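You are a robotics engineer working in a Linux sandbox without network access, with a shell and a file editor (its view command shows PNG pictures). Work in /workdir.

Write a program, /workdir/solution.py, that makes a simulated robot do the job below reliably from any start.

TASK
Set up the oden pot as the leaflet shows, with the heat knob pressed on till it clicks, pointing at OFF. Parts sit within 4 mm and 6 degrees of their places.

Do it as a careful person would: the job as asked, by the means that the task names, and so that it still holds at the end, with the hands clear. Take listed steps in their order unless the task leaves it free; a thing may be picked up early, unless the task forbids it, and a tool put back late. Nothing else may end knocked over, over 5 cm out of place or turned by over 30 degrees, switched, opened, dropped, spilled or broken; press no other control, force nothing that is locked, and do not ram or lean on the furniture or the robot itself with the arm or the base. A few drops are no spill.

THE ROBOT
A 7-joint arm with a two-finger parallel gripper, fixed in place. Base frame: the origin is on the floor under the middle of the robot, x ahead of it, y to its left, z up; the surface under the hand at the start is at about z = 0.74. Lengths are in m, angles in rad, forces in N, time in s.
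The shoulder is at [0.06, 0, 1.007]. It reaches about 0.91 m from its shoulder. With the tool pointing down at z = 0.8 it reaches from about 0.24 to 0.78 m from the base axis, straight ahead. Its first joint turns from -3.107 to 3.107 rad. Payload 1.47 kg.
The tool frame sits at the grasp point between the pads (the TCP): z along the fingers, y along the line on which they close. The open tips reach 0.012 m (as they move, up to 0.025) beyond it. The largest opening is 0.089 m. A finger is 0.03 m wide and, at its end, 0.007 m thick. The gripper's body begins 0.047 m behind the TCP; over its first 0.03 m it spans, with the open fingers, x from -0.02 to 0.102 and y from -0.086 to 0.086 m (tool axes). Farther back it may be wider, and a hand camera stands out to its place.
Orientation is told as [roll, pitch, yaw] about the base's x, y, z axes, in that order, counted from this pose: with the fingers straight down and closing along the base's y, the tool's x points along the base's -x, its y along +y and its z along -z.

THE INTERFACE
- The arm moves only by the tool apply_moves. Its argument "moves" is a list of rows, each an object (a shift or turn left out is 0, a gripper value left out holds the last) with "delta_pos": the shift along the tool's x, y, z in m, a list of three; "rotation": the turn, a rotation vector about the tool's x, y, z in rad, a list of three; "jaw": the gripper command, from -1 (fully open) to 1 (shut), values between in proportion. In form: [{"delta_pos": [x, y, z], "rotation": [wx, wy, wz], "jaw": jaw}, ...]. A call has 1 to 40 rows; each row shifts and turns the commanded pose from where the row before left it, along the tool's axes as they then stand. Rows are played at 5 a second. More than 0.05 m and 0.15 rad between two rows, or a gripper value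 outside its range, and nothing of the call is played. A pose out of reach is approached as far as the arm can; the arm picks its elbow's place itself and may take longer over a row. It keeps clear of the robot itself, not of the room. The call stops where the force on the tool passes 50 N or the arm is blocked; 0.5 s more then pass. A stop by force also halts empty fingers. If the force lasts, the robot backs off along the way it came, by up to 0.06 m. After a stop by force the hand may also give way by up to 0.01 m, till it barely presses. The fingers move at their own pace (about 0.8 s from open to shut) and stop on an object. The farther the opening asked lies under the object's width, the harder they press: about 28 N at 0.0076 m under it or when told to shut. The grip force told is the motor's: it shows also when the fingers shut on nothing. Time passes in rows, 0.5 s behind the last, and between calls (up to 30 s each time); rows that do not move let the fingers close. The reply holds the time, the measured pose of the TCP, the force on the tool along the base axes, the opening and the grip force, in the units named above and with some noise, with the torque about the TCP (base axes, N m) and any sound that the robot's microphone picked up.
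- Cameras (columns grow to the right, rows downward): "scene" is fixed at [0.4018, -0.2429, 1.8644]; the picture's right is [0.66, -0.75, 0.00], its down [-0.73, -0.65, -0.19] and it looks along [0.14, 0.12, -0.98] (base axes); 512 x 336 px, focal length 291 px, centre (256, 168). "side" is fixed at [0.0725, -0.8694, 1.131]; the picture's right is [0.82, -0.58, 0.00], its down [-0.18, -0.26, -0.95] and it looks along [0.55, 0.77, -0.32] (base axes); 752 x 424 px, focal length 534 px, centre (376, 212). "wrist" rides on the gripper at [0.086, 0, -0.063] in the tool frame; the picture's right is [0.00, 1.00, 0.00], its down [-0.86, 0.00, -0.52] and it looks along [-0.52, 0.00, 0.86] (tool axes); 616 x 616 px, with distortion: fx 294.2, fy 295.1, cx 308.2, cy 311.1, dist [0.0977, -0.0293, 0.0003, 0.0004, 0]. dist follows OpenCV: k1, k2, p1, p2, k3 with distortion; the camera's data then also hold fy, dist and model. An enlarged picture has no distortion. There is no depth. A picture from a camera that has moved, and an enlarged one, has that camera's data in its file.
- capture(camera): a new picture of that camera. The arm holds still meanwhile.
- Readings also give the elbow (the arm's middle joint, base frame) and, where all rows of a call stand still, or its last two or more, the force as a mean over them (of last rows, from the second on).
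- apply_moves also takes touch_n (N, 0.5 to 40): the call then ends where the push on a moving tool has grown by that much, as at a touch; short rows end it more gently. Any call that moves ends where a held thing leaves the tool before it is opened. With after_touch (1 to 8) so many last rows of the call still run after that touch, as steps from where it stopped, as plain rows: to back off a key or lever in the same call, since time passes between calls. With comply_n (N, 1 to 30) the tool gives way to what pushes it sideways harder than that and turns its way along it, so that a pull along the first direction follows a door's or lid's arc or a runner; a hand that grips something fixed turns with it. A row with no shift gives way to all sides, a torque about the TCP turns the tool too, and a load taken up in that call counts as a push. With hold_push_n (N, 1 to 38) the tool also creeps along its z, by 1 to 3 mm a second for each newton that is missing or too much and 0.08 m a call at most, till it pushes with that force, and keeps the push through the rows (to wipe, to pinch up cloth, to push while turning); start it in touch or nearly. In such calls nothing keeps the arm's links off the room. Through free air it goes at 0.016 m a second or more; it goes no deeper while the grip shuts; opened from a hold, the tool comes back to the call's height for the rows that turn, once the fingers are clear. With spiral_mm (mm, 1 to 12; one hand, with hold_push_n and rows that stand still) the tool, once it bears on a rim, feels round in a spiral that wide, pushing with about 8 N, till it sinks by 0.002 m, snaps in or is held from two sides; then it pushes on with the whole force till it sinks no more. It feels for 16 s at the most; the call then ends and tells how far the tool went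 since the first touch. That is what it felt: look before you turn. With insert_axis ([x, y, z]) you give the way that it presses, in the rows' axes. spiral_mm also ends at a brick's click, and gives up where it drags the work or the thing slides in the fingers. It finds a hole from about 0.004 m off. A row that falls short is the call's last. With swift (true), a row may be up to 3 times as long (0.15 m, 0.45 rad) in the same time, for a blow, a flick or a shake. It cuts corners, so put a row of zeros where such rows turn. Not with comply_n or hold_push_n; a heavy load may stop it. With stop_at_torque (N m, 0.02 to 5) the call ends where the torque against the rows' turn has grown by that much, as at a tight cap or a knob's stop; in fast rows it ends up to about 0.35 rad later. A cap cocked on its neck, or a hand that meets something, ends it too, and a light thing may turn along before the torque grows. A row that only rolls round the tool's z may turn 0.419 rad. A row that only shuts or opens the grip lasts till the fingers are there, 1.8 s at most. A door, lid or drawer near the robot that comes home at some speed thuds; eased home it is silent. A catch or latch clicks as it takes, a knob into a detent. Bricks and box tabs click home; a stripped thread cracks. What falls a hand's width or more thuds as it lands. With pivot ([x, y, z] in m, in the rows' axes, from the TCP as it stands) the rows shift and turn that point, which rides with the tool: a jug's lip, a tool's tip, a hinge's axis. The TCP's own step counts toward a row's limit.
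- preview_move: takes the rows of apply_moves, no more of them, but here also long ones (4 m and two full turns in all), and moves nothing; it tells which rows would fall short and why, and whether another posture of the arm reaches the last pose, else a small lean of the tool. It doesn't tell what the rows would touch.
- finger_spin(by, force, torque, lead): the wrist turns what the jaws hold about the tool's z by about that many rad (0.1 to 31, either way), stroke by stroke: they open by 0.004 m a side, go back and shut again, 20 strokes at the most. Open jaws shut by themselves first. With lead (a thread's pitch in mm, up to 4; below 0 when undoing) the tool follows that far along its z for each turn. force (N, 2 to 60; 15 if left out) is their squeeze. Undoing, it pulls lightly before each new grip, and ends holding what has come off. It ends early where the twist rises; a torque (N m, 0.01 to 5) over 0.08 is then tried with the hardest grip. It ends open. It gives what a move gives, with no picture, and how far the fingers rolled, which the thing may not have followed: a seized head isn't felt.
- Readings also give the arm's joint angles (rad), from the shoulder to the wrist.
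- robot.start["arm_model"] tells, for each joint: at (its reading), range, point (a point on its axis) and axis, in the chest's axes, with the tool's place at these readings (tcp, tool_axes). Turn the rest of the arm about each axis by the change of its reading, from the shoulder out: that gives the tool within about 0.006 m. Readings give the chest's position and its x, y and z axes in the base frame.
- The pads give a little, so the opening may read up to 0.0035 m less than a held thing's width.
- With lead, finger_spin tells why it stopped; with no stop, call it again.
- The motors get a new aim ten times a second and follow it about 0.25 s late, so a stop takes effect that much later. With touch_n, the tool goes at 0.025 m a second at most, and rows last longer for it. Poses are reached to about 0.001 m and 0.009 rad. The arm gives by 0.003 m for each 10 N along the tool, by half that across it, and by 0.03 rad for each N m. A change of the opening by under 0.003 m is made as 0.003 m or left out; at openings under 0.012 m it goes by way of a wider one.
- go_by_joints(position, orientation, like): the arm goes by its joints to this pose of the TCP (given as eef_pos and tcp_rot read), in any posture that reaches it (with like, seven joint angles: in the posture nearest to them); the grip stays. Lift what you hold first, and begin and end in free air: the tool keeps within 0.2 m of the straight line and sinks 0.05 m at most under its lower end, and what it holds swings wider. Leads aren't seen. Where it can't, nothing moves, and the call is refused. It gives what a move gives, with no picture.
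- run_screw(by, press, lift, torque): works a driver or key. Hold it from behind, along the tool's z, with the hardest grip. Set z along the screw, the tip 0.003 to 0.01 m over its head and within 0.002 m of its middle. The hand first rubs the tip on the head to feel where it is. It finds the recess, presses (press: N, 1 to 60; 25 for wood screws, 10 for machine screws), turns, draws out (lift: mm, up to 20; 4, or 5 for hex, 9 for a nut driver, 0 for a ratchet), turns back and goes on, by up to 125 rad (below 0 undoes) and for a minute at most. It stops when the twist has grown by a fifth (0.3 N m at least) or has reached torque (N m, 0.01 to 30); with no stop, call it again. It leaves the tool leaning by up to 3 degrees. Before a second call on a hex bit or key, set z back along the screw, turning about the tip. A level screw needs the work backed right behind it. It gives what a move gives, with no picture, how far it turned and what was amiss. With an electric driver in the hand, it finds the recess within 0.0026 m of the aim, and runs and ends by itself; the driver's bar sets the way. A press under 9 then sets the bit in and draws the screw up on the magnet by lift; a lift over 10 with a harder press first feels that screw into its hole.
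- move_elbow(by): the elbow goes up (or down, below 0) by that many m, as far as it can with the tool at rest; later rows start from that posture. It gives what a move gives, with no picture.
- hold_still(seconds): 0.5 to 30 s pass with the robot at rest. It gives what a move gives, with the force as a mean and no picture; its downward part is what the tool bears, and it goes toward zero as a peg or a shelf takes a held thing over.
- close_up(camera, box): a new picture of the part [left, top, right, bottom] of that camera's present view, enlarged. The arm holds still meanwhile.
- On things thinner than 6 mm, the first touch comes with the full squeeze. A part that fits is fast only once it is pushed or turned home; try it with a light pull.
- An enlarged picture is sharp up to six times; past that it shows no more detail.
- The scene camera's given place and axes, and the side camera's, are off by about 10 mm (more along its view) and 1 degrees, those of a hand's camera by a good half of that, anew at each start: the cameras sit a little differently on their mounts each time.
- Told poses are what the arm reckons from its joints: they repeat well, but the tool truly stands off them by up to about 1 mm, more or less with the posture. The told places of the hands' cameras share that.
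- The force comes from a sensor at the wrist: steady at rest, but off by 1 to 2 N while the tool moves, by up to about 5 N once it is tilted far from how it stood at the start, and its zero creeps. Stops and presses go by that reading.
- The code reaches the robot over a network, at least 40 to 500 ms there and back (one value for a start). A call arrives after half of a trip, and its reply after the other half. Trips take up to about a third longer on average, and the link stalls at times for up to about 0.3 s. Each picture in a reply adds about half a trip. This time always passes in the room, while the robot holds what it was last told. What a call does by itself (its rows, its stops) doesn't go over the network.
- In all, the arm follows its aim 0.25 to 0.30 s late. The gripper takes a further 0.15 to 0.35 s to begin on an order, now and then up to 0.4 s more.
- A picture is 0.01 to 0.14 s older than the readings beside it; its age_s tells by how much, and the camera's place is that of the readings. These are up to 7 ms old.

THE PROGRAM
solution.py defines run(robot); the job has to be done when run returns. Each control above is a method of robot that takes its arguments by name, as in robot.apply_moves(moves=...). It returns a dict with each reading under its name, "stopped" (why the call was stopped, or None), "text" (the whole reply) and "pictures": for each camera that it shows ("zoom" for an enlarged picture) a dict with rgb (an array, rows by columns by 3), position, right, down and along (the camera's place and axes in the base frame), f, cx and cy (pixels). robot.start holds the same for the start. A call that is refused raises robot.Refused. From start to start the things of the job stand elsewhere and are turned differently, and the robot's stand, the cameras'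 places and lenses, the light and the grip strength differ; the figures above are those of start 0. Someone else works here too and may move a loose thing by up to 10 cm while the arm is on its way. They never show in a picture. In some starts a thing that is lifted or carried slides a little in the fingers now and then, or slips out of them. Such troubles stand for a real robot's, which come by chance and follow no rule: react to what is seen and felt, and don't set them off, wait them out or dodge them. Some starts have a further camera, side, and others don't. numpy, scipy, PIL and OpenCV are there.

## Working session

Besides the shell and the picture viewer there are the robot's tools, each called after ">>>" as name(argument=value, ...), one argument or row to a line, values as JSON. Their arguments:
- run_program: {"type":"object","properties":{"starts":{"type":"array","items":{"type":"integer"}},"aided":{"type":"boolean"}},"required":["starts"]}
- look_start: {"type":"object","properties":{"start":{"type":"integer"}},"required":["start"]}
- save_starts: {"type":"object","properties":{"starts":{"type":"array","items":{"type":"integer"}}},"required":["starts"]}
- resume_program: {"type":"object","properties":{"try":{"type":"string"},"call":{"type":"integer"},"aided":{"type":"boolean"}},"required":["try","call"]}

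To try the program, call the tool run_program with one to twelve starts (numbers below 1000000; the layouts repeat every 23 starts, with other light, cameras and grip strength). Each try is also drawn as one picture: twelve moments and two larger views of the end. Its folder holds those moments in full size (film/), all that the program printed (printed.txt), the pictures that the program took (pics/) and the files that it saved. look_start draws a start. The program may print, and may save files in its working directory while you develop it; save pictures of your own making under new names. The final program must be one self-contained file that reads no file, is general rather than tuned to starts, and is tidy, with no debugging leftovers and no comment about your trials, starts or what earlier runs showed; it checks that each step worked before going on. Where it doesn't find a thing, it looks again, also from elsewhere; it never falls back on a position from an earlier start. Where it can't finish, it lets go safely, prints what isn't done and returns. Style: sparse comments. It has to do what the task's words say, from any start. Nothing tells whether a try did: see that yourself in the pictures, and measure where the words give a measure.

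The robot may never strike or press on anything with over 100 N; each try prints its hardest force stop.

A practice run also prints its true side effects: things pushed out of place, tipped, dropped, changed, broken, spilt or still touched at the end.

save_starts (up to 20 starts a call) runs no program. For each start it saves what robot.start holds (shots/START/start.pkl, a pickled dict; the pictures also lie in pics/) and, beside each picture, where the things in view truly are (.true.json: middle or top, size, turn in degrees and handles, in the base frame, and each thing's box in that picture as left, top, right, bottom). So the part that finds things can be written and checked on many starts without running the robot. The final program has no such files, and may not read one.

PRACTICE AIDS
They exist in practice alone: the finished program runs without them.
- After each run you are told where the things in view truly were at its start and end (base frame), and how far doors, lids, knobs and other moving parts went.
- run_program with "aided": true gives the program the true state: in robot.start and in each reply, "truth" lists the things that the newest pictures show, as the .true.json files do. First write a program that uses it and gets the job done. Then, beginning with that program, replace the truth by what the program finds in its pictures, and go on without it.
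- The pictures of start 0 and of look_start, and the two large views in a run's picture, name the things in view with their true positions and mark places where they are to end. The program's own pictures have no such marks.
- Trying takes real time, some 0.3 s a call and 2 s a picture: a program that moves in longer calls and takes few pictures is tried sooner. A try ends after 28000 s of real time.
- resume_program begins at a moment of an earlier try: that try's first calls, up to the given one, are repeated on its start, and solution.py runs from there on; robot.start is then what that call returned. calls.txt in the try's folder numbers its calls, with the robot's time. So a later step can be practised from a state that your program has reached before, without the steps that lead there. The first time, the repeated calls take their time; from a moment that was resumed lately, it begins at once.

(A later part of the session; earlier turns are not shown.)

```bash
cd /workdir/dev; cat src/e_plan.py src/f_find.py
```

```text
# ---------------------------------------------------------------- planning

class Relief:
    """The height of everything on the table, swollen by a margin."""
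    CELL, ORIGIN, SHAPE = 0.002, np.array([-0.3, -1.0]), (1000, 750)

    def __init__(self, things, margin, floor=TABLE):
        self.heights = np.full(self.SHAPE, floor, np.float32)
        for pose, solid in [(thing.pose, solid) for thing in things for solid in thing.kind.solids]:
            corners, mask = apply(pose, solid.corners), np.zeros(self.SHAPE, np.uint8)
            cv2.fillConvexPoly(mask, cv2.convexHull(np.round((corners[:, :2] - self.ORIGIN) / self.CELL).astype(np.int32)), 1)
            left, top, width, height = cv2.boundingRect(mask)
            window = np.s_[top:top + height, left:left + width]
            y, x = np.mgrid[window] * self.CELL + self.ORIGIN[::-1, None, None]
            roof = np.full(x.shape, corners[:, 2].max())
            for a, b, c, d in solid.planes @ inverse(pose):
                if c > 0.3:
                    roof = np.minimum(roof, -(a * x + b * y + d) / c)
            self.heights[window] = np.maximum(self.heights[window], roof * mask[window])
        size = 2 * int(round(margin / self.CELL)) + 1
        self.heights = cv2.dilate(self.heights, cv2.getStructuringElement(cv2.MORPH_ELLIPSE, (size, size)))

    def under(self, points):
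        cells = np.clip(np.round((points[..., :2] - self.ORIGIN) / self.CELL).astype(int), 0, np.array(self.SHAPE[::-1]) - 1)
        return self.heights[cells[..., 1], cells[..., 0]]

    def gap(self, points):
        """The least height of the points over what lies under them."""
        return (points[..., 2] - self.under(points)).min(-1)


Grasp = namedtuple('Grasp', 'cost grip tool hold')  # hold: the thing's pose in the tool's frame
Push = namedtuple('Push', 'shift first last drag')
SHUT = Grip(0, 0, None, 0, 0, 0)
SHUT_HAND = np.vstack([PALM] + [solid.skin(0.005) for solid in finger_solids(0)])


def grasp_in(grip, heading, tilt, roll):
    """The tool's pose in the frame of a grip; a tilt raises the camera's side."""
    flat, sign = about_z(heading), np.copysign(0.015, tilt)
    R = flat @ turn([roll, 0, 0]) @ turn([0, -tilt, 0]) @ DOWN
    depth = grip.width / 125 * np.sin(tilt) ** 2 - np.cos(tilt) ** 2
    corner = np.array([grip.x, grip.y, grip.floor]) * MM + flat @ [sign * depth, 0.012 * roll, 0]
    return frame(corner + R @ [sign, 0, -tip_reach(grip.width * MM)], R)


def grasps(thing, rough):
    """Ways to take a thing, the most natural first."""
    kind, pose, found = thing.kind, thing.pose, []
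    fallen, rolls = tilt_of(pose) > 0.2, [0.0]
    if kind in (LONG, SHORT) and tilt_of(pose) < 0.1:
        pose, rolls = upright(*pose[:3, 3], yaw_of(pose)), [0.0, 0.035, -0.035, 0.07, -0.07]
    for grip in kind.grips:
        base = pose @ kind.rolled(grip.side)
        pinch = grip.side % PI > 0
        if (grip.rough and not rough) or base[2, 2] < (0.93 if pinch else -0.5):
            continue
        tilts = np.arange(5) / 10 if not rough else [0.0] if pinch else np.arange(-16, 17) / 10 if fallen else np.arange(11) / 10
        if grip.across is not None:
            headings = grip.across + np.array([PI, -PI]) / 2
        elif tilt_of(base) > 0.2:
            headings = np.arctan2(base[2, 1], base[2, 0]) + np.add.outer([0, PI], np.arange(-3, 4) * 0.12).ravel()
        else:
            headings = to_polar(base @ frame(R=DOWN))[1] - yaw_of(base) + np.arange(24) * PI / 12
        skews = np.linspace(-grip.slack, grip.slack, 7) if grip.slack else [0.0]
        pivot = frame(np.array([grip.x, grip.y, 0]) * MM)
        for heading, tilt, roll, skew in product(headings, tilts, rolls, skews):
            tool = base @ pivot @ frame(R=about_z(skew)) @ inverse(pivot) @ grasp_in(grip, heading, tilt, roll)
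            hold = inverse(kind.rolled(grip.side) @ grasp_in(grip, heading, tilt, 0.0))
            x, y, z = apply(hold, kind.skin).T
            if tool[2, 2] > 0.05 or np.any((z < -0.043) & (x > -0.05) & (x < 0.11) & (abs(y) < 0.09)):
                continue
            swing = abs(to_polar(tool)[5])
            cost = abs(tilt) + np.arccos(-tool[2, 2].clip(-1, 1)) + 5 * abs(roll) + abs(skew) + abs(grip.x) / 60
            cost += abs(tool[2, 1]) * kind.round
            if swing < 2.7 and not any(np.allclose(hold, failed) for failed in thing.failed_holds):
                found.append(Grasp(cost + 0.03 * swing ** 3 + grip.rough, grip, tool, hold))
    return sorted(found, key=lambda grasp: grasp.cost)


def way_out(tool):
    """The direction in which open fingers leave what is between them."""
    slope = tool[2, 1]
    return UP if abs(slope) < 0.09 else unit(UP - slope * tool[:3, 1]) if abs(slope) < 0.5 else -tool[:3, 2]


class Planner:
    """Checks hand poses against the things round one thing."""

    def __init__(self, arm, others):
        self.arm, self.fingers = arm, {}
        self.tight, self.roomy = Relief(others, 0.002), Relief(others, 0.01)

    def strain(self, tool, grip):
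        """What it costs to have the hand at a pose, opening and closing; None where it cannot be there."""
        if grip not in self.fingers:
            self.fingers[grip] = np.vstack([solid.skin(0.005) for width in (grip.width, grip.opening)
                                            for solid in finger_solids(width * MM)])
        way = way_out(tool)
        path = [tool] if way is UP else [shifted(tool, *(way * back)) for back in (0, 0.017, 0.034, 0.05)]
        for T in path:
            if T[2, 2] > 0.05 or self.roomy.gap(apply(T, PALM)) < 0.005 or self.tight.gap(apply(T, self.fingers[grip])) < 0.001:
                return None
        joints = self.arm.solve(tool)
        if joints is None or self.arm.solve(shifted(path[-1], z=0.015)) is None:
            return None
        if self.roomy.gap(self.arm.link_points(joints)) < 0.005:
            return None
        return 0.03 * abs(joints[6]) ** 3 + 0.3 * (self.roomy.gap(apply(tool, self.fingers[grip])) < 0.001)

    def transfer(self, thing, places, rough=False, limit=np.inf):
        """The best grasp and the place among those given that it can bring the thing to."""
        best = (limit, None, None)
        for grasp in grasps(thing, rough):
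            if grasp.cost >= best[0]:
                break
            pick = self.strain(grasp.tool, grasp.grip)
            if pick is None:
                continue
            for place in places(grasp):
                put = self.strain(place @ inverse(grasp.hold), grasp.grip)
                if put is not None and grasp.cost + pick + put < best[0]:
                    best = (grasp.cost + pick + put, grasp, place)
        return best[1:]

    def pushes(self, thing):
        """Ways to slide a thing along without meeting another."""
        skin = apply(inverse(thing.kind.middle), thing.kind.skin)
        points = apply(thing.pose @ thing.kind.middle, skin * np.maximum(1 - 0.005 / skin.max(0), 0))
        outline = Relief([thing], 0.006, floor=0)
        axis = thing.pose[:3, 2 if thing.kind.round else 0]
        least, found = min(self.tight.gap(points), 0) - 0.002, []
        plate = thing.kind in (LONG, SHORT) and abs(thing.pose[2, 1]) > 0.8
        for angle, length in product(np.arctan2(axis[1], axis[0]) + np.arange(8) * PI / 4, (0.02, 0.04, 0.07, 0.11)):
            way, aside = about_z(angle).T[:2]
            if self.tight.gap(points + along(0 * way, length * way, 0.004)[:, None]).min() > least:
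                flats, middle, shift = [about_z(angle + twist) for twist in np.arange(4) * PI / 2], points.mean(0), length * way
                drags = (self.drag(middle + ahead * axis * np.sign(axis @ way), shift, turn(lean * aside) @ flat @ DOWN)
                         for lean, ahead, flat in product((0, 0.3, 0.6), (0, 0.03, 0.055), flats) if plate)
                shoves = (self.shove(thing, outline, middle + offset * aside, shift, flat) for offset, flat in product((0, 0.01, -0.01), flats))
                found += islice((push for push in chain(drags, shoves) if push and not repeats(push, thing.past_pushes)), 1)
        return found

    def drag(self, spot, shift, R):
        """The fingertips bear on a plate and draw it along."""
        first = frame(spot - R[:, 2] * tip_reach(0), R)
        first = shifted(first, z=spot[2] + 0.0015 - apply(first, SHUT_HAND)[:, 2].min())
        if all(self.strain(shifted(first, *step), SHUT) is not None for step in along(0 * shift, shift, 0.02)):
            return Push(shift, first, shifted(first, *shift), True)
        return None

    def shove(self, thing, outline, spot, shift, flat):
        """The fingertips push from behind, as low as they can, along a line through a spot."""
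        way = unit(shift)
        for lean in np.arange(0, 1.1, 0.2):
            R = from_polar(to_polar(frame(spot, flat @ DOWN)) - [0, 0, 0, 0, lean, 0])[:3, :3]
            first = frame(spot - R[:, 2] * tip_reach(0), R)
            first = shifted(first, z=TABLE - apply(first, SHUT_HAND)[:, 2].min())
            while outline.gap(apply(first, SHUT_HAND)) < 0:
                first = shifted(first, *(-0.003 * way))
            steps = along(0 * way, shift + 0.016 * way, 0.004)
            first = shifted(first, z=0.0012 - self.tight.gap(apply(first, SHUT_HAND) + steps[:, None]).min())
            for step in steps[:5]:
                if thing.meets(apply(first, SHUT_HAND) + step):
                    last = shifted(first, *(step + shift))
                    if all(self.strain(T, SHUT) is not None for T in (first, last)):
                        return Push(shift, first, last, False)
                    break
        return None


def repeats(push, past):
    return sum(unit(push.shift) @ unit(old.shift) > 0.9 and np.linalg.norm((push.first - old.first)[:3, 3]) < 0.015 for old in past) > 1


def variants(kind, pose):
    """The poses that count as the same for a thing of this kind."""
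    return [pose @ frame(R=about_z(a)) for a in np.arange(0, 2 * PI - 0.01, kind.period or PI / 6)]


# ---------------------------------------------------------------- searching

def shades(view):
    """Warmth, greenness and brightness of each pixel."""
    red, green, blue = np.log(view.image ** 2 + 4).transpose(2, 0, 1)
    return np.dstack([red - blue, green - (red + blue) / 2, (red + green + blue) / 3])


def table_shade(views):
    """The table is the bluest thing in sight."""
    pixels = np.vstack([shades(view)[:400:4, ::4].reshape(-1, 3) for view in views])
    return np.median(pixels[pixels[:, 0] < np.percentile(pixels[:, 0], 15) + 0.07], axis=0)


class Clues:
    """The colours and edges in a picture that the known things do not explain."""
    COARSE = 4

    def __init__(self, view, table):
        self.view = view
        shade = shades(view)
        bare = abs(shade[..., 0] - table[0]) < 0.07
        shade -= np.float32([*table[:2], np.median(shade[..., 2][bare]) if bare.mean() > 0.02 else table[2]])
        outside = ((np.maximum(np.float32(low) - shade, shade - np.float32(high)) / np.float32([0.1, 0.03, 0.25])).max(2)
                   for low, high in COLOURS.values())
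        self.all_colours = np.dstack([(100 - 200 * distance.clip(0, 1)).astype(np.int8) for distance in outside])
        dx, dy = [cv2.Sobel(view.image, cv2.CV_32F, *order) * 12.5 for order in ((1, 0), (0, 1))]
        self.all_edges = cv2.Canny(dx.astype(np.int16), dy.astype(np.int16), 16, 32, L2gradient=True) > 0
        self.course = (np.arctan2(2 * (dx * dy).sum(2), (dx * dx - dy * dy).sum(2)) / 2 + PI / 2) * BINS / PI

    def besides(self, others):
        """Sets aside what these things and the hand hide or explain."""
        view, step = self.view, self.COARSE
        columns, rows = np.meshgrid(*[np.arange(step / 2, size + step / 2, step) for size in view.size])
        rays = (np.c_[columns.ravel(), rows.ravel(), np.ones(rows.size)] @ np.linalg.inv(view.lens).T).astype(np.float32)
        self.colours, edges = self.all_colours.copy(), self.all_edges.astype(np.uint8)
        self.depth = np.where(rows > 0.92 * view.size[1], 0, np.inf)
        for thing in [None] + list(others):
            pose, solids = (thing.pose, thing.kind.solids) if thing else (view.tool, finger_solids(view.width))
            camera = (inverse(pose) @ view.camera()).astype(np.float32)
            depth = np.min([solid.distances(camera[:3, 3], rays @ camera[:3, :3].T) for solid in solids], axis=0)
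            depth = cv2.erode(depth.reshape(rows.shape), np.ones((1, 1) if thing else (5, 5)))
            self.depth = np.minimum(self.depth, depth)
            if thing and np.isfinite(depth).any():
                covered = np.isfinite(depth).repeat(step, 0).repeat(step, 1)[:view.size[1], :view.size[0]]
                for tint in set(thing.kind.tints):
                    self.colours[covered, tint] = np.minimum(self.colours[covered, tint], 0)
                shown = view.shown(thing.kind, pose, [other for other in others if other is not thing])
                ends = view.project(apply(pose, shown[:, None, :3] + np.array([[-0.003], [0.003]]) * shown[:, None, 3:6]))
                cv2.polylines(edges, list(ends.round().astype(np.int32)), False, 0, 3)
        near = [(edges > 0) & (abs(wrap(self.course - k - 0.5, BINS)) < 1.0) for k in range(BINS)]
        self.gaps = np.dstack([cv2.convertScaleAbs(cv2.distanceTransform((~mask).astype(np.uint8), cv2.DIST_L2, 3), alpha=3)
                               for mask in near])
        return self

    def locate(self, rows, poses):
        """Pixel, depth and visibility of model points, for many poses at once."""
        matrices = (self.view.matrix() @ poses).astype(np.float32)
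        x, y, depth = (matrices[:, :, :3] @ rows[:, :3].T.astype(np.float32) + matrices[:, :, 3:]).transpose(1, 0, 2)
        depth = np.maximum(depth, 0.01)
        x, y, (width, height) = x / depth, y / depth, self.view.size
        column, row = (x + 0.5).clip(0, width - 1).astype(int), (y + 0.5).clip(0, height - 1).astype(int)
        eyes = np.einsum('nji,nj->ni', poses[:, :3, :3], self.view.camera()[:3, 3] - poses[:, :3, 3])
        seen = (x > 2) & (x < width - 3) & (y > 2) & (y < height - 3) & facing(rows, eyes)
        return matrices, x, y, column, row, depth, seen & (depth < self.depth[row // self.COARSE, column // self.COARSE] + 0.004)

    def bare(self, spots):
        """Which of these points show the table."""
        *_, column, row, _, seen = self.locate(np.c_[spots, np.tile(dots([(0, 0)], 0)[0, 3:], (len(spots), 1))], np.eye(4)[None])
        return (seen & (self.colours[row, column, 0] > 50))[0]

    def colour_score(self, kind, poses):
        if not len(kind.paint):
            return np.zeros(len(poses))
        *_, column, row, _, seen = self.locate(kind.paint, poses)
        votes = self.colours[row, column, kind.tints] * seen / 100
        means = np.array([votes[:, group].sum(1) / (0.7 * seen[:, group].sum(1) + 0.3 * group.sum())
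                          for tint in set(kind.tints) for group in [kind.tints == tint]])
        return (means.mean(0) + means.min(0)) / 2

    def edge_score(self, kind, poses, slack, count):
        sketch = kind.sketch[:count]
        matrices, x, y, column, row, depth, seen = self.locate(sketch, poses)
        dx, dy, dz = (matrices[:, :, :3] @ sketch[:, 3:6].T.astype(np.float32)).transpose(1, 0, 2)
        course = np.floor(np.arctan2(dy - y * dz, dx - x * dz) * (BINS / PI)).astype(int) % BINS
        hits = np.exp(-(self.gaps[row, column, course] / (3.6 + 3 * slack * self.view.lens[0, 0] / depth)) ** 2)
        return ((hits - 0.35) * seen).sum(1) / (0.65 * (0.7 * seen.sum(1) + 0.15 * len(sketch)))


def score(kind, poses, clues, slack, count=200):
    """How well poses agree with the pictures, by colour and by so many edge points."""
    return np.concatenate([sum(0.5 * clue.colour_score(kind, part) + clue.edge_score(kind, part, slack, count) for clue in clues)
                           for part in np.array_split(poses, len(poses) * count // 200000 + 1)])


def uprights(kind, spots, yaws=None):
    """Poses on the spots, turned every way."""
    if yaws is None:
        yaws = np.arange(0, kind.period or 0.01, min(0.3, 0.016 / kind.radius))
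    poses = np.tile([upright(0, 0, 0, yaw) for yaw in yaws], (len(spots), 1, 1))
    poses[:, :3, 3] = np.repeat(spots, len(yaws), axis=0)
    return poses


def tumbled(kind, spots, yaw, relief):
    """Poses in which a thing may have come to rest over the spots."""
    def sometimes(share, spread):
        return RANDOM.normal(0, spread, count) * (RANDOM.random(count) < share)

    count, poses = len(spots), np.tile(np.eye(4, dtype=np.float32), (len(spots), 1, 1))
    roll = RANDOM.integers(0, kind.sides + 1, count) * PI / 2 + sometimes(0.5, 0.5 if kind.sides else 0.25)
    yaws = yaw + RANDOM.integers(0, 2, count) * PI + sometimes(0.8, 0.1) + sometimes(0.6, PI)
    spin = RANDOM.uniform(0, 2 * PI, count) if kind.round else RANDOM.integers(0, 1 + (kind is BASKET), count) * PI / 2
    turns = Rotation.from_euler('xyz', np.c_[roll, sometimes(0.3, 0.25), yaws]) * Rotation.from_rotvec(np.outer(spin, UP))
    poses[:, :3, :3] = turns.as_matrix()
    poses[:, :2, 3] = spots - poses[:, :2, 2] * kind.height / 2
    feelers = np.c_[kind.skin, np.ones(len(kind.skin))][RANDOM.permutation(len(kind.skin))[:100]].astype(np.float32)
    for part in np.array_split(poses, count // 3000 + 1):
        part[:, 2, 3] = -relief.gap(feelers @ part[:, :3].transpose(0, 2, 1))
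    return poses


def leaders(kind, poses, scores, count):
    """The best poses that differ from each other."""
    order = np.argsort(-scores)[:40 * count]
    marks = np.einsum('nij,mj->nmi', poses[order, :3], [[kind.radius / 2, 0, 0, 1], [0, 0, kind.height, 1]]).reshape(-1, 6)
    free, kept = np.ones(len(order), bool), []
    while free.any() and len(kept) < count:
        kept.append(free.argmax())
        free &= np.linalg.norm(marks - marks[kept[-1]], axis=1) > 0.012
    return poses[order[kept]]


def search(kind, poses, clues, pivot, loose, step, count):
    """Sifts rough poses and shakes the best ones into place. loose marks how they may move about the pivot."""
    if len(poses) > 20000:
        poses = poses[np.argsort(-score(kind, poses, clues, 1.5 * step, 40))[:20000]]
    poses = leaders(kind, poses, score(kind, poses, clues, step), count)
    sizes = np.abs(apply(inverse(pivot), kind.skin)).max(0)
    sway = loose * np.r_[1, 1, 1, 1 / np.maximum(sizes[[[1, 2], [0, 2], [0, 1]]].max(1), 0.025)]
    for slack in np.geomspace(step, 0.001, 8 if loose.sum() < 6 else 16):
        shakes = RANDOM.normal(size=(len(poses), 60, 6)) * RANDOM.uniform(0.2, 1, (len(poses), 60, 1)) * slack * sway
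        shakes[:, 0] = 0
        tries = (poses @ pivot)[:, None] @ nudges(shakes) @ inverse(pivot)
        scores = score(kind, tries.reshape(-1, 4, 4), clues, slack).reshape(-1, 60)
        poses = tries[np.arange(len(poses)), scores.argmax(1)]
    return [straight(pose) for pose in leaders(kind, poses, scores.max(1), 4)]


def nudges(steps):
    moves = np.tile(np.eye(4), steps.shape[:-1] + (1, 1))
    moves[..., :3, :3] = Rotation.from_rotvec(steps[..., 3:].reshape(-1, 3)).as_matrix().reshape(moves[..., :3, :3].shape)
    moves[..., :3, 3] = steps[..., :3]
    return moves


def rested(kind, pose, relief):
    """The pose laid level on what is under it; None if it leans, or if nothing is known to bear it."""
    up = pose[2, :3]
    ways = np.array([UP, -UP, unit(up * [1, 1, 0])] if kind.round else [*np.eye(3), *-np.eye(3)])
    way = ways[np.argmax(ways @ up)]
    if way @ up < np.cos(0.13):
        return None
    twist = unit(np.cross(way, up)) * np.arccos(min(way @ up, 1))
    pose = pose @ kind.middle @ frame(R=turn(twist)) @ inverse(kind.middle)
    points = apply(pose, np.vstack([solid.skin(0.004) for solid in kind.solids]))
    foot = points[:, 2].min()
    heights = relief.under(points[points[:, 2] < foot + 0.001])
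    heights = heights[abs(heights - foot) < 0.006]
    return shifted(pose, z=float(heights.max()) - foot) if len(heights) else None


class Match(namedtuple('Match', 'score quality pose')):
    """score sums up the views' colours and edges; quality is the share of the edges that fit exactly."""

    def merit(self):
        return min(self.score, 4 * self.quality) + 2 * self.quality


NOTHING = Match(0, 0, None)
LEVEL = np.array([0.02, 0.02, 1e-5, 1e-5, 1e-5, 0.3])
SLOTTED = np.array([0.02, 0.004, 0.0005, 0.07, 0.002, 0.02])
FREE = np.array([0.02, 0.02, 0.02, 0.3, 0.3, 0.3])


def match(kind, poses, views, others, table, spreads=LEVEL, step=0.008, count=24):
    """The best pose for a thing in the views, beginning from rough ones."""
    def fitted(pose, axes=None, freedom=spreads):
        pose, quality = fit(kind, pose, views, others, (pose @ pivot if axes is None else axes, freedom))
        return Match(score(kind, pose[None], clues, 0.0007)[0], quality, pose)

    clues, loose = [view.clues(table).besides(others) for view in views], spreads > np.repeat([0.001, 0.015], 3)
    pivot = kind.middle if loose.all() else np.eye(4)
    best = max(map(fitted, search(kind, poses, clues, pivot, loose, step, count)), key=Match.merit)
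    if best.quality < 0.8:
        near = [best.pose @ frame(sign * 0.003 * way) for way in np.eye(3)[loose[:3]] for sign in (1, -1)]
        best = max([best, *map(fitted, near)], key=Match.merit)
    if loose.all():
        if kind.sides == 2:
            best = max(best, fitted(best.pose @ kind.rolled(PI)), key=Match.merit)
        level = rested(kind, best.pose, Relief(others, 0))
        if level is not None:
            level = fitted(level, frame((level @ pivot)[:3, 3]), LEVEL)
            best = level if level.quality > best.quality - 0.06 else best
    return best


def scatter(kind, pose, reach, step=0.006):
    """Poses on a level grid round a pose, turned every way."""
    offsets = np.arange(-reach, reach + 1e-6, step)
    spots = pose[:3, 3] + [[x, y, 0] for x in offsets for y in offsets]
    return uprights(kind, spots, None if kind.period else [0.0]) @ frame(R=about_z(yaw_of(pose)))


def fit_mount(pose, wide, enlarged, table):
    """Corrects the camera's mount until all views agree about the heater. Gives the heater's match."""
    sights, spreads = [], np.r_[[0.007] * 3, [0.012] * 3]
    for view in wide:
        found = match(HEATER, scatter(HEATER, pose, 0.024, 0.012), [view], [], table, FREE * [1, 1, 1, 0.04, 0.04, 1], count=6)
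        if found.quality > 0.5:
            sights += sights_of(HEATER, found.pose, [view], [], 0.001)
    if len(sights) < 3:
        return Match(0, 0, pose)
    for span in (0.1, 0.03, 0.01, 0.003):
        pose = adjust(pose, sights, pose, (pose, LEVEL), span, spreads)
    pose, quality = fit(HEATER, pose, enlarged, [], (pose, LEVEL), spans=(0.003, 0.002, 0.001, 0.001), mount_freedom=spreads)
    return Match(len(sights), quality, pose)
```

```bash
cd /workdir/dev; sed -n 1,400p src/g_job.py
```

```text
# ---------------------------------------------------------------- the scene

SEARCH_ORDER = (HEATER, LEAFLET, PAN, PIERCED, PLAIN, STAND, LONG, SHORT, BASKET, WARMER, MUSTARD, KNOB)
THREE_SIDES = ((-1.5, 0.5, 0.0), (0.0, 0.2, 0.7), (1.5, 0.5, 0.0))  # heading, slant and lean


class Scene:
    """Knows where the things are, and moves the hand among them to look."""

    def __init__(self, robot):
        self.robot, self.arm, self.mount = robot, Arm(robot), np.zeros(6)
        self.heater, self.leaflet, self.stand = Thing(HEATER), Thing(LEAFLET), Thing(STAND)
        self.parts = [Thing(kind) for kind in (KNOB, PAN, LONG, SHORT, SHORT, BASKET, PIERCED, PLAIN, WARMER, MUSTARD)]
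        self.knob, self.pan, *self.dividers, self.basket, self.pierced, self.plain, self.warmer, self.mustard = self.parts
        self.things = [self.heater, self.leaflet, self.stand] + self.parts
        self.held, self.grasp, self.fences = None, None, []
        self.shade, self.outline, self.spots = None, None, None

    def around(self, *left_out):
        return [thing for thing in self.things if thing.pose is not None and thing not in left_out]

    def relief(self, margin):
        """The heights to keep clear of; while a thing is missing, it may stand anywhere."""
        missing = [thing.kind.height for thing in self.parts if thing.pose is None]
        return Relief(self.around(self.held) + self.fences, margin, TABLE + max(missing, default=0))

    # ---- moving

    def hand_points(self):
        points = [PALM] + [solid.skin(0.012) for solid in finger_solids(self.arm.width)]
        return np.vstack(points + ([apply(self.grasp.hold, self.held.kind.skin)] if self.held else []))

    def expect(self, stopped):
        """Makes sure that a move ran through, and that the hand still holds what it held."""
        if self.held:
            self.held.pose = self.arm.pose @ self.grasp.hold
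            if self.arm.width < 0.4 * self.grasp.grip.width * MM or 'left the tool' in (self.arm.reply['stopped'] or ''):
                back = (self.grasp.tool - self.arm.pose)[:2, 3]
                self.held.pose = shifted(self.held.pose, *(unit(back) * min(np.linalg.norm(back), 0.05)))
                self.held.lose()
                self.held = None
                raise Trouble('it slipped out of the fingers')
        if stopped:
            raise Trouble(stopped)

    def travel(self, goal):
        """Goes to a pose, with a second try if a joint comes to its end on the way."""
        if abs(self.arm.joints[2]) > (1.3 if self.held else 0.9):
            self.unwind()
        if self.cross(goal):
            self.unwind()
            self.expect(self.cross(goal))

    def unwind(self):
        """Brings the elbow back up, with the hand high over the table."""
        high = from_polar([0.5, to_polar(self.arm.aim)[1] / 2, TABLE + 0.42, 0, 0, 0])
        self.cross(high)
        note('unwind %s' % self.arm.joints, self.heater, None)
        if self.arm.pose[2, 3] < TABLE + 0.25 or not self.arm.jump(high):
            raise Trouble('the arm could not unwind')
        self.expect(None)

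    def cross(self, goal):
        """Rises, crosses over everything near the robot, and comes down on the goal. Tells if it fell short."""
        arm, relief, points = self.arm, self.relief(0.025), self.hand_points()
        start, end = to_polar(arm.aim), to_polar(goal)
        height, clearance = min(start[2], end[2]), 0.03 if self.held else 0.018
        for _ in range(6):
            first, last = [state if state[2] >= height else to_polar(arm.within_reach(from_polar(np.r_[state[:2], height, state[3:]])))
                           for state in (start, end)]
            middle = [first, last]
            if abs(first[1] - last[1]) > 0.25 or abs(first[5] - last[5]) > 0.6:
                middle[1:1] = [np.r_[0.6, state[1:3], state[3:5] / 2, state[5]] for state in (first, last) if state[0] > 0.63]
            gaps = [relief.gap(apply(T, points)) for T in [from_polar(first)] + spread(middle, 0.03)]
            for joints in [arm.solve(from_polar(state)) for state in middle]:
                gaps += [] if joints is None else [relief.gap(arm.link_points(joints))]
            if min(gaps) > clearance:
                break
            height += min(clearance + 0.003 - min(gaps), 0.1)
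        stopped = arm.play(spread([start] + middle + [end], 0.032 if self.held else 0.046)) or arm.settle(goal)
        self.expect(None if stopped == FELL_SHORT else stopped)
        return stopped

    def viewpoint(self, point, distance, heading, slant=0.3, lean=0.0, side=0.0):
        """A free tool pose that has a point in view: slant is the line of sight's angle to the fingers."""
        relief, points = self.relief(0.025), self.hand_points()
        azimuth = to_polar(frame(point, DOWN))[1]
        options = product((0, 0.05, 0.1, 0.16, 0.24), (0, 0.1, -0.1, 0.2, -0.2, 0.3, 0.45, 0.6, 0.75, 0.9), (1, 0.5, 0), (0, 0.25))
        options = sorted(options, key=lambda o: 8 * o[0] + abs(o[1] - lean) + abs(heading) * (1 - o[2]) + 2 * o[3])
        for more, outward, share, ahead in options:
            sight = unit(np.array([-np.tan(slant - ahead), np.tan(side), 1]))
            R = from_polar([0, azimuth, 0, 0, -outward, share * np.clip(heading, -2.3, 2.3)])[:3, :3]
            T = frame(point - R @ (CAMERA[:3, 3] + (distance + more) * sight), R)
            if 0.23 < to_polar(T)[0] < 0.7 + 0.08 * outward and relief.gap(apply(T, points)) > 0.025:
                joints = self.arm.solve(T)
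                if joints is not None and joints[3] > 0.85 and joints[5] > 0.25:
                    return T
        raise Trouble('there is no place to look from')

    # ---- looking

    def capture(self):
        return View(self.robot.capture(camera='wrist')['pictures']['wrist'], self.mount, self.arm.pose, self.arm.width)

    def enlarge(self, view, thing):
        pixels = view.project(apply(thing.pose, thing.kind.skin))
        low, high = pixels.min(0).clip(0, view.size), pixels.max(0).clip(0, view.size)
        half = np.clip((high - low).max() / 2 + 15, 60, view.size.min() / 2)
        middle = ((low + high) / 2).clip(half, view.size - half)
        reply = self.robot.close_up(camera='wrist', box=[int(v) for v in np.r_[middle - half, middle + half]])
        return View(reply['pictures']['zoom'], self.mount, view.tool, view.width)

    def look_at(self, thing, heading, slant=0.3, lean=0.0):
        """A wide and an enlarged view of a thing."""
        kind = thing.kind
        point = apply(thing.pose, [0, 0, kind.height * 0.8])
        self.travel(self.viewpoint(point, max(0.17, 2.1 * kind.radius), heading, slant, lean))
        view = self.capture()
        return [view, self.enlarge(view, thing)]

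    def sweep(self, number):
        """Pictures of the whole table, from other places for each number."""
        views = []
        radius, height, lean, azimuths = ((0.5, 0.44, 0.45, (0.6, -0.1, -0.8)), (0.6, 0.38, 0.6, (-0.9, -0.45, 0.1, 0.5)),
                                          (0.4, 0.36, 0.3, (0.8, 0.25, -0.4, -1.0)))[number % 3]
        for azimuth in azimuths:
            T = from_polar([radius, azimuth, TABLE + height, 0, -lean, 0])
            if self.shade is not None or views or not self.arm.jump(T):
                self.travel(T)
            views.append(self.capture())
        return views

    def map_table(self, views):
        """Finds the table's colour and outline."""
        self.shade = table_shade(views)
        x, y = np.meshgrid(np.arange(0.1, 1.2, 0.012), np.arange(-0.95, 0.95, 0.012))
        spots = np.c_[x.ravel(), y.ravel(), np.full(x.size, TABLE)]
        bare = np.any([view.clues(self.shade).besides([]).bare(spots) for view in views], axis=0)
        bare = cv2.morphologyEx(bare.reshape(x.shape).astype(np.uint8), cv2.MORPH_OPEN, np.ones((5, 5))).ravel() > 0
        if bare.sum() < 500:
            raise Trouble('the table is not in sight')
        self.outline = cv2.convexHull(spots[bare, :2].astype(np.float32))
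        self.spots = np.array([spot for spot in spots if self.inset(spot) > 0 and np.hypot(*spot[:2]) < 1.05])
        corners = cv2.boxPoints(cv2.minAreaRect(self.outline))
        for a, b in zip(corners, np.roll(corners, -1, 0)):
            out = (a + b) / 2 - corners.mean(0)
            if abs(out[1]) > abs(out[0]):
                self.fences.append(Thing(FENCE, upright(*(a + b) / 2, TABLE, np.arctan2(out[1], out[0]))))

    def inset(self, spot):
        return cv2.pointPolygonTest(self.outline, (float(spot[0]), float(spot[1])), True)

    def find(self, kind, views, others, step=0.008):
        """Seeks a thing that stands on the table, or a divider in the stand."""
        if kind in (LONG, SHORT):
            if self.stand.pose is None:
                return NOTHING
            steps = [[x, y * MM, 0.01, roll, 0, 0] for x in np.arange(-0.04, 0.041, 0.004) for _, y in SLOTS for roll in (-0.07, 0, 0.07)]
            return match(kind, self.stand.pose @ nudges(np.array(steps)), views, others, self.shade, SLOTTED, step=0.003)
        yaws = np.arange(-0.9, 0.9, 0.06) if kind is LEAFLET else None
        return match(kind, uprights(kind, self.spots, yaws), views, others, self.shade, step=step)

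    def find_fallen(self, thing, views):
        """Seeks a thing in any pose, mostly near where it was last."""
        kind, others = thing.kind, self.around()
        near = (thing.last @ kind.middle)[:2, 3] + RANDOM.normal(size=(160000, 2)) * RANDOM.choice([0.03, 0.07, 0.14], (160000, 1))
        far = RANDOM.choice(self.spots, 60000)[:, :2] + RANDOM.uniform(-0.006, 0.006, (60000, 2))
        poses = tumbled(kind, np.vstack([near, far]), yaw_of(thing.last), Relief(others, 0.002))
        return match(kind, poses, views, others, self.shade, FREE, count=60)

    def find_rack(self, views):
        """Seeks the stand with all three dividers in it."""
        found = self.find(RACK, views, self.around(self.stand))
        note('find rack', self.stand, found)
        if found.score > 1 and found.quality > 0.5:
            self.stand.pose, self.stand.sure = found.pose, True
            for part, (_, y) in zip(self.dividers, SLOTS):
                part.pose, part.sure = found.pose @ frame((0, y * MM, 0.01), turn([-0.07, 0, 0])), True

    def recognise(self, views):
        """Seeks all that is missing, the large things first."""
        for thing in sorted(self.things, key=lambda thing: SEARCH_ORDER.index(thing.kind)):
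            if thing is self.stand and all(part.pose is None for part in self.dividers):
                self.find_rack(views)
            if thing.pose is None:
                found = self.find(thing.kind, views, self.around())
                note('find', thing, found)
                if thing in self.parts and thing.last is not None:
                    fallen = self.find_fallen(thing, views)
                    note('find fallen', thing, fallen)
                    found = fallen if fallen.score > 0.9 and fallen.merit() > found.merit() + 0.3 else found
                if found.score > 0.45 and found.quality > 0.3:
                    thing.pose, thing.sure = found.pose, found.score > 1.3

    def survey(self):
        views = self.sweep(0)
        self.map_table(views)
        for number in range(1, 5):
            found = self.find(HEATER, views[-4:], [], step=0.015)
            if found.score > 0.5:
                self.heater.pose = found.pose
                self.leaflet.pose = self.find(LEAFLET, views[-4:], [], step=0.015).pose
                if self.calibrate():
                    break
            views = self.sweep(number)
        else:
            raise Trouble('the heater was not found')
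        self.leaflet.lose()
        for number in (1, 2, None):
            self.recognise(views)
            if number is None or len(self.around()) == len(self.things):
                break
            views = self.sweep(number)

    def calibrate(self):
        """Looks at the heater from all round, to learn how the camera sits on the hand."""
        wide, enlarged, middle = [], [], apply(self.heater.pose, [0, 0, 0.06])
        for heading, distance, slant, side in ((-2.0, 0.3, 0.3, 0), (-1.0, 0.4, 0.1, 0.45), (0, 0.25, 0.55, 0),
                                               (0, 0.42, 0.3, -0.5), (1.0, 0.4, 0.0, 0), (2.0, 0.3, 0.3, 0)):
            self.travel(self.viewpoint(middle, distance, heading, slant, side=side))
            wide.append(self.capture())
            enlarged.append(self.enlarge(wide[-1], self.heater))
        found = fit_mount(self.heater.pose, wide, enlarged, self.shade)
        note('mount %s' % (self.mount / MM), self.heater, found)
        if found.quality < 0.7:
            self.mount[:] = 0
            return False
        self.heater.pose = found.pose
        return True

    def square_heading(self, thing):
        """The heading nearest to outward from which a thing's long side lies across the picture."""
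        return wrap(yaw_of(thing.pose) + PI / 2 - to_polar(upright(*thing.pose[:3, 3]) @ frame(R=DOWN))[1], PI)

    def refit(self, thing, views, spread=0.002):
        """Takes up a small shift of a standing thing; tells the share of its edges that were seen."""
        spreads = np.r_[spread, spread, LEVEL[2:5], 5 * spread]
        pose, quality = fit(thing.kind, thing.pose, views, self.around(thing), (thing.pose, spreads))
        note('refit', thing, Match(0, quality, pose))
        if quality > 0.4:
            thing.pose = pose
        return quality

    def move_pot(self, pose):
        """Takes a new pose for the heater, and the parts in it along."""
        change = pose @ inverse(self.heater.pose)
        for thing in [self.heater] + [part for part in self.parts if part.placed]:
            thing.pose = straight(change @ thing.pose)

    def follow_pot(self, views):
        """Measures the heater and the pan anew; tells whether they were about where they had been."""
        pose = self.heater.pose
        pose, quality = fit(HEATER, pose, views, self.around(self.heater), (pose, LEVEL * [0.15, 0.15, 1, 1, 1, 0.05]))
        note('pot', self.heater, Match(0, quality, pose))
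        if quality > 0.4:
            self.move_pot(pose)
        return max(quality, self.refit(self.pan, views) if self.pan.placed else 0) > 0.4

    def find_pot(self):
        """Looks for the heater where it is not as expected."""
        pot = [self.heater] + [part for part in self.parts if part.placed]
        for side in THREE_SIDES:
            views = self.look_at(self.heater, *side)
            if self.follow_pot(views):
                return
            found = match(joined(pot), scatter(HEATER, self.heater.pose, 0.108, 0.012), views[:1], self.around(*pot), self.shade, step=0.012)
            note('find pot', self.heater, found)
            if found.quality > 0.55:
                return self.move_pot(found.pose)
        raise Trouble('the heater was not found again')

    def measure(self, thing):
        """Finds the exact pose of a thing that is about where it was expected. Gives the views, if it is there."""
        kind, pose, others = thing.kind, thing.pose, self.around(thing)
        standing = tilt_of(pose) < 0.08 and abs(pose[2, 3] - TABLE) < 0.005
        slotted = kind in (LONG, SHORT) and tilt_of(pose) < 0.16 and abs(pose[2, 3] - TABLE - 0.01) < 0.003
        if standing or slotted:
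            views = self.look_at(thing, self.square_heading(thing) if kind in (LONG, SHORT, PAN) else 0)
            poses = (scatter(kind, upright(*pose[:2, 3], TABLE, yaw_of(pose)), 0.012) if standing else
                     shifted(pose, z=TABLE + 0.01 - pose[2, 3]) @ nudges(np.outer(np.arange(-12, 13), np.eye(6)[0]) * MM))
            found = match(kind, poses, views, others, self.shade, LEVEL if standing else SLOTTED, step=0.004, count=12)
            note('measure', thing, found)
            if found.quality > 0.45 and found.score + 2 * found.quality > 2.1:
                thing.pose, thing.sure = found.pose, True
                return views
        views = [view for side in THREE_SIDES for view in self.look_at(thing, *side)]
        shakes = nudges(RANDOM.normal(size=(600, 6)) * [0.005, 0.005, 0.005, 0.1, 0.05, 2 if kind is KNOB else 0.05])
        found = match(kind, pose @ kind.middle @ shakes @ inverse(kind.middle), views[1::2], others, self.shade, FREE, 0.004, 12)
        note('measure free', thing, found)
        if found.quality > 0.4 and found.score + 2 * found.quality > 2.2:
            thing.pose, thing.sure = found.pose, True
            return views
        thing.lose()
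        return None

    def seek(self, thing, number):
        """Looks for a missing thing: round where it was last, later all over the table."""
        self.arm.set_opening(0.089)
        if number > 1 and thing in self.dividers:
            # One divider may have been taken for another.
            for other in self.dividers:
                if not other.placed:
                    other.lose()
        if thing.last is None or number % 2:
            views = self.sweep(number)
        else:
            views, point = [], np.r_[(thing.last @ thing.kind.middle)[:2, 3], TABLE + 0.04]
            for heading, slant, lean in THREE_SIDES:
                self.travel(self.viewpoint(point, 0.32 + 0.04 * number, heading + 0.25 * number, 0.8 * slant, lean))
                views.append(self.capture())
        self.doubt(views)
        self.recognise(views)
        if not thing.sure and not all([self.measure(other) for other in self.doubtful(thing) if other.pose is not None]):
            self.recognise(views)

    def in_sight(self, thing, views):
        near = [view for view in views if np.linalg.norm((view.told - thing.pose)[:3, 3]) < 0.55]
        return sum(len(view.shown(thing.kind, thing.pose, self.around(thing))) for view in near) > 0.3 * len(thing.kind.edges)

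    def doubt(self, views):
        """Marks the loose things that the pictures do not show where they were."""
        for thing in self.around(self.heater, self.leaflet):
            kind, pose, others = thing.kind, thing.pose, self.around(thing)
            if not thing.placed and self.in_sight(thing, views):
                if fit(kind, pose, views, others, (pose, FREE / 8), spans=(0.004, 0.002, 0.001))[1] < 0.25:
                    note('doubted', thing, None)
                    thing.sure = False

    def doubtful(self, besides):
        return [thing for thing in [self.stand] + self.parts if not thing.sure and thing is not besides]

    def locate(self, thing, searches=5):
        """Measures a thing, and seeks it if need be. Gives the views, or None if it is not found."""
        for number in range(searches + 1):
            views = thing.pose is not None and self.measure(thing)
            if views:
                return views
            if number < searches:
                self.seek(thing, number)
        return None

    def study(self, thing):
        """Measures a thing, and makes sure of the others. Gives the views."""
        for _ in range(2):
            views = self.locate(thing)
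            if not views:
                raise Stuck(f'the {thing.kind.name} was not found')
            self.doubt(views[::2])
            for other in self.doubtful(thing):
                self.locate(other, 2)
            if thing.pose is not None:
                return views
        raise Trouble('it was lost from sight')


# ---------------------------------------------------------------- the job

PAD = frame((0, 0, 0.012))


class Job(Scene):
    """Takes the parts and sets them in their places."""

    # ---- places

    def place_of(self, thing):
        heater, kind = self.heater.pose, thing.kind
        if kind in (KNOB, PAN, MUSTARD):
            spot = {KNOB: (119, -45, 71), PAN: (-31, 0, 24), MUSTARD: (119, 42, 70)}[kind]
            return heater @ frame(np.array(spot) * MM)
        if kind is WARMER:
            return upright(*apply(self.pierced.pose, np.array([-16.3, 39.3, 0]) * MM)[:2], TABLE + 27.5 * MM)
        pan = self.nearest_place(self.pan, heater)
        pan = upright(*self.pan.pose[:2, 3], pan[2, 3], yaw_of(heater) + wrap(yaw_of(self.pan.pose) - yaw_of(heater), PI))
        if kind is SHORT:
            return pan @ upright((36.2 if thing is self.dividers[1] else -36.2) * MM, 0, 3.5 * MM, PI / 2)
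        spot = {LONG: (0, 0, 3.5), BASKET: (72.3, -39.4, 3.5), PIERCED: (-56.3, 0, 65), PLAIN: (56.3, 0, 65)}[kind]
        return pan @ frame(np.array(spot) * MM)

    def nearest_place(self, thing, pose):
        """The thing's place, turned as near to a pose as it may be."""
        place, period = self.place_of(thing), thing.kind.period
        twist = yaw_of(pose) - yaw_of(place)
        return place @ frame(R=about_z(twist - (wrap(twist, period) if period else 0)))

    def misfit(self, thing):
        return inverse(self.nearest_place(thing, thing.pose)) @ thing.pose

    def in_place(self, thing, height=0.001, slack=0.0022):
        error, guided = self.misfit(thing), thing.kind not in (BASKET, PIERCED, PLAIN)
        note('error %s %.1f' % (error[:3, 3] / MM, np.degrees(yaw_of(error))), thing, None)
        return (np.linalg.norm(error[:2, 3]) < (0.0035 if guided else slack) and abs(error[2, 3]) < height
                and tilt_of(error) < 0.08 and abs(yaw_of(error)) < (0.3 if thing is self.knob else 0.06))

    def sits(self, thing):
        """Looks at the pot and tells whether the thing is in its place."""
        kind, views = thing.kind, self.look_at(self.heater, self.square_heading(self.heater))
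        if self.follow_pot(views):
```

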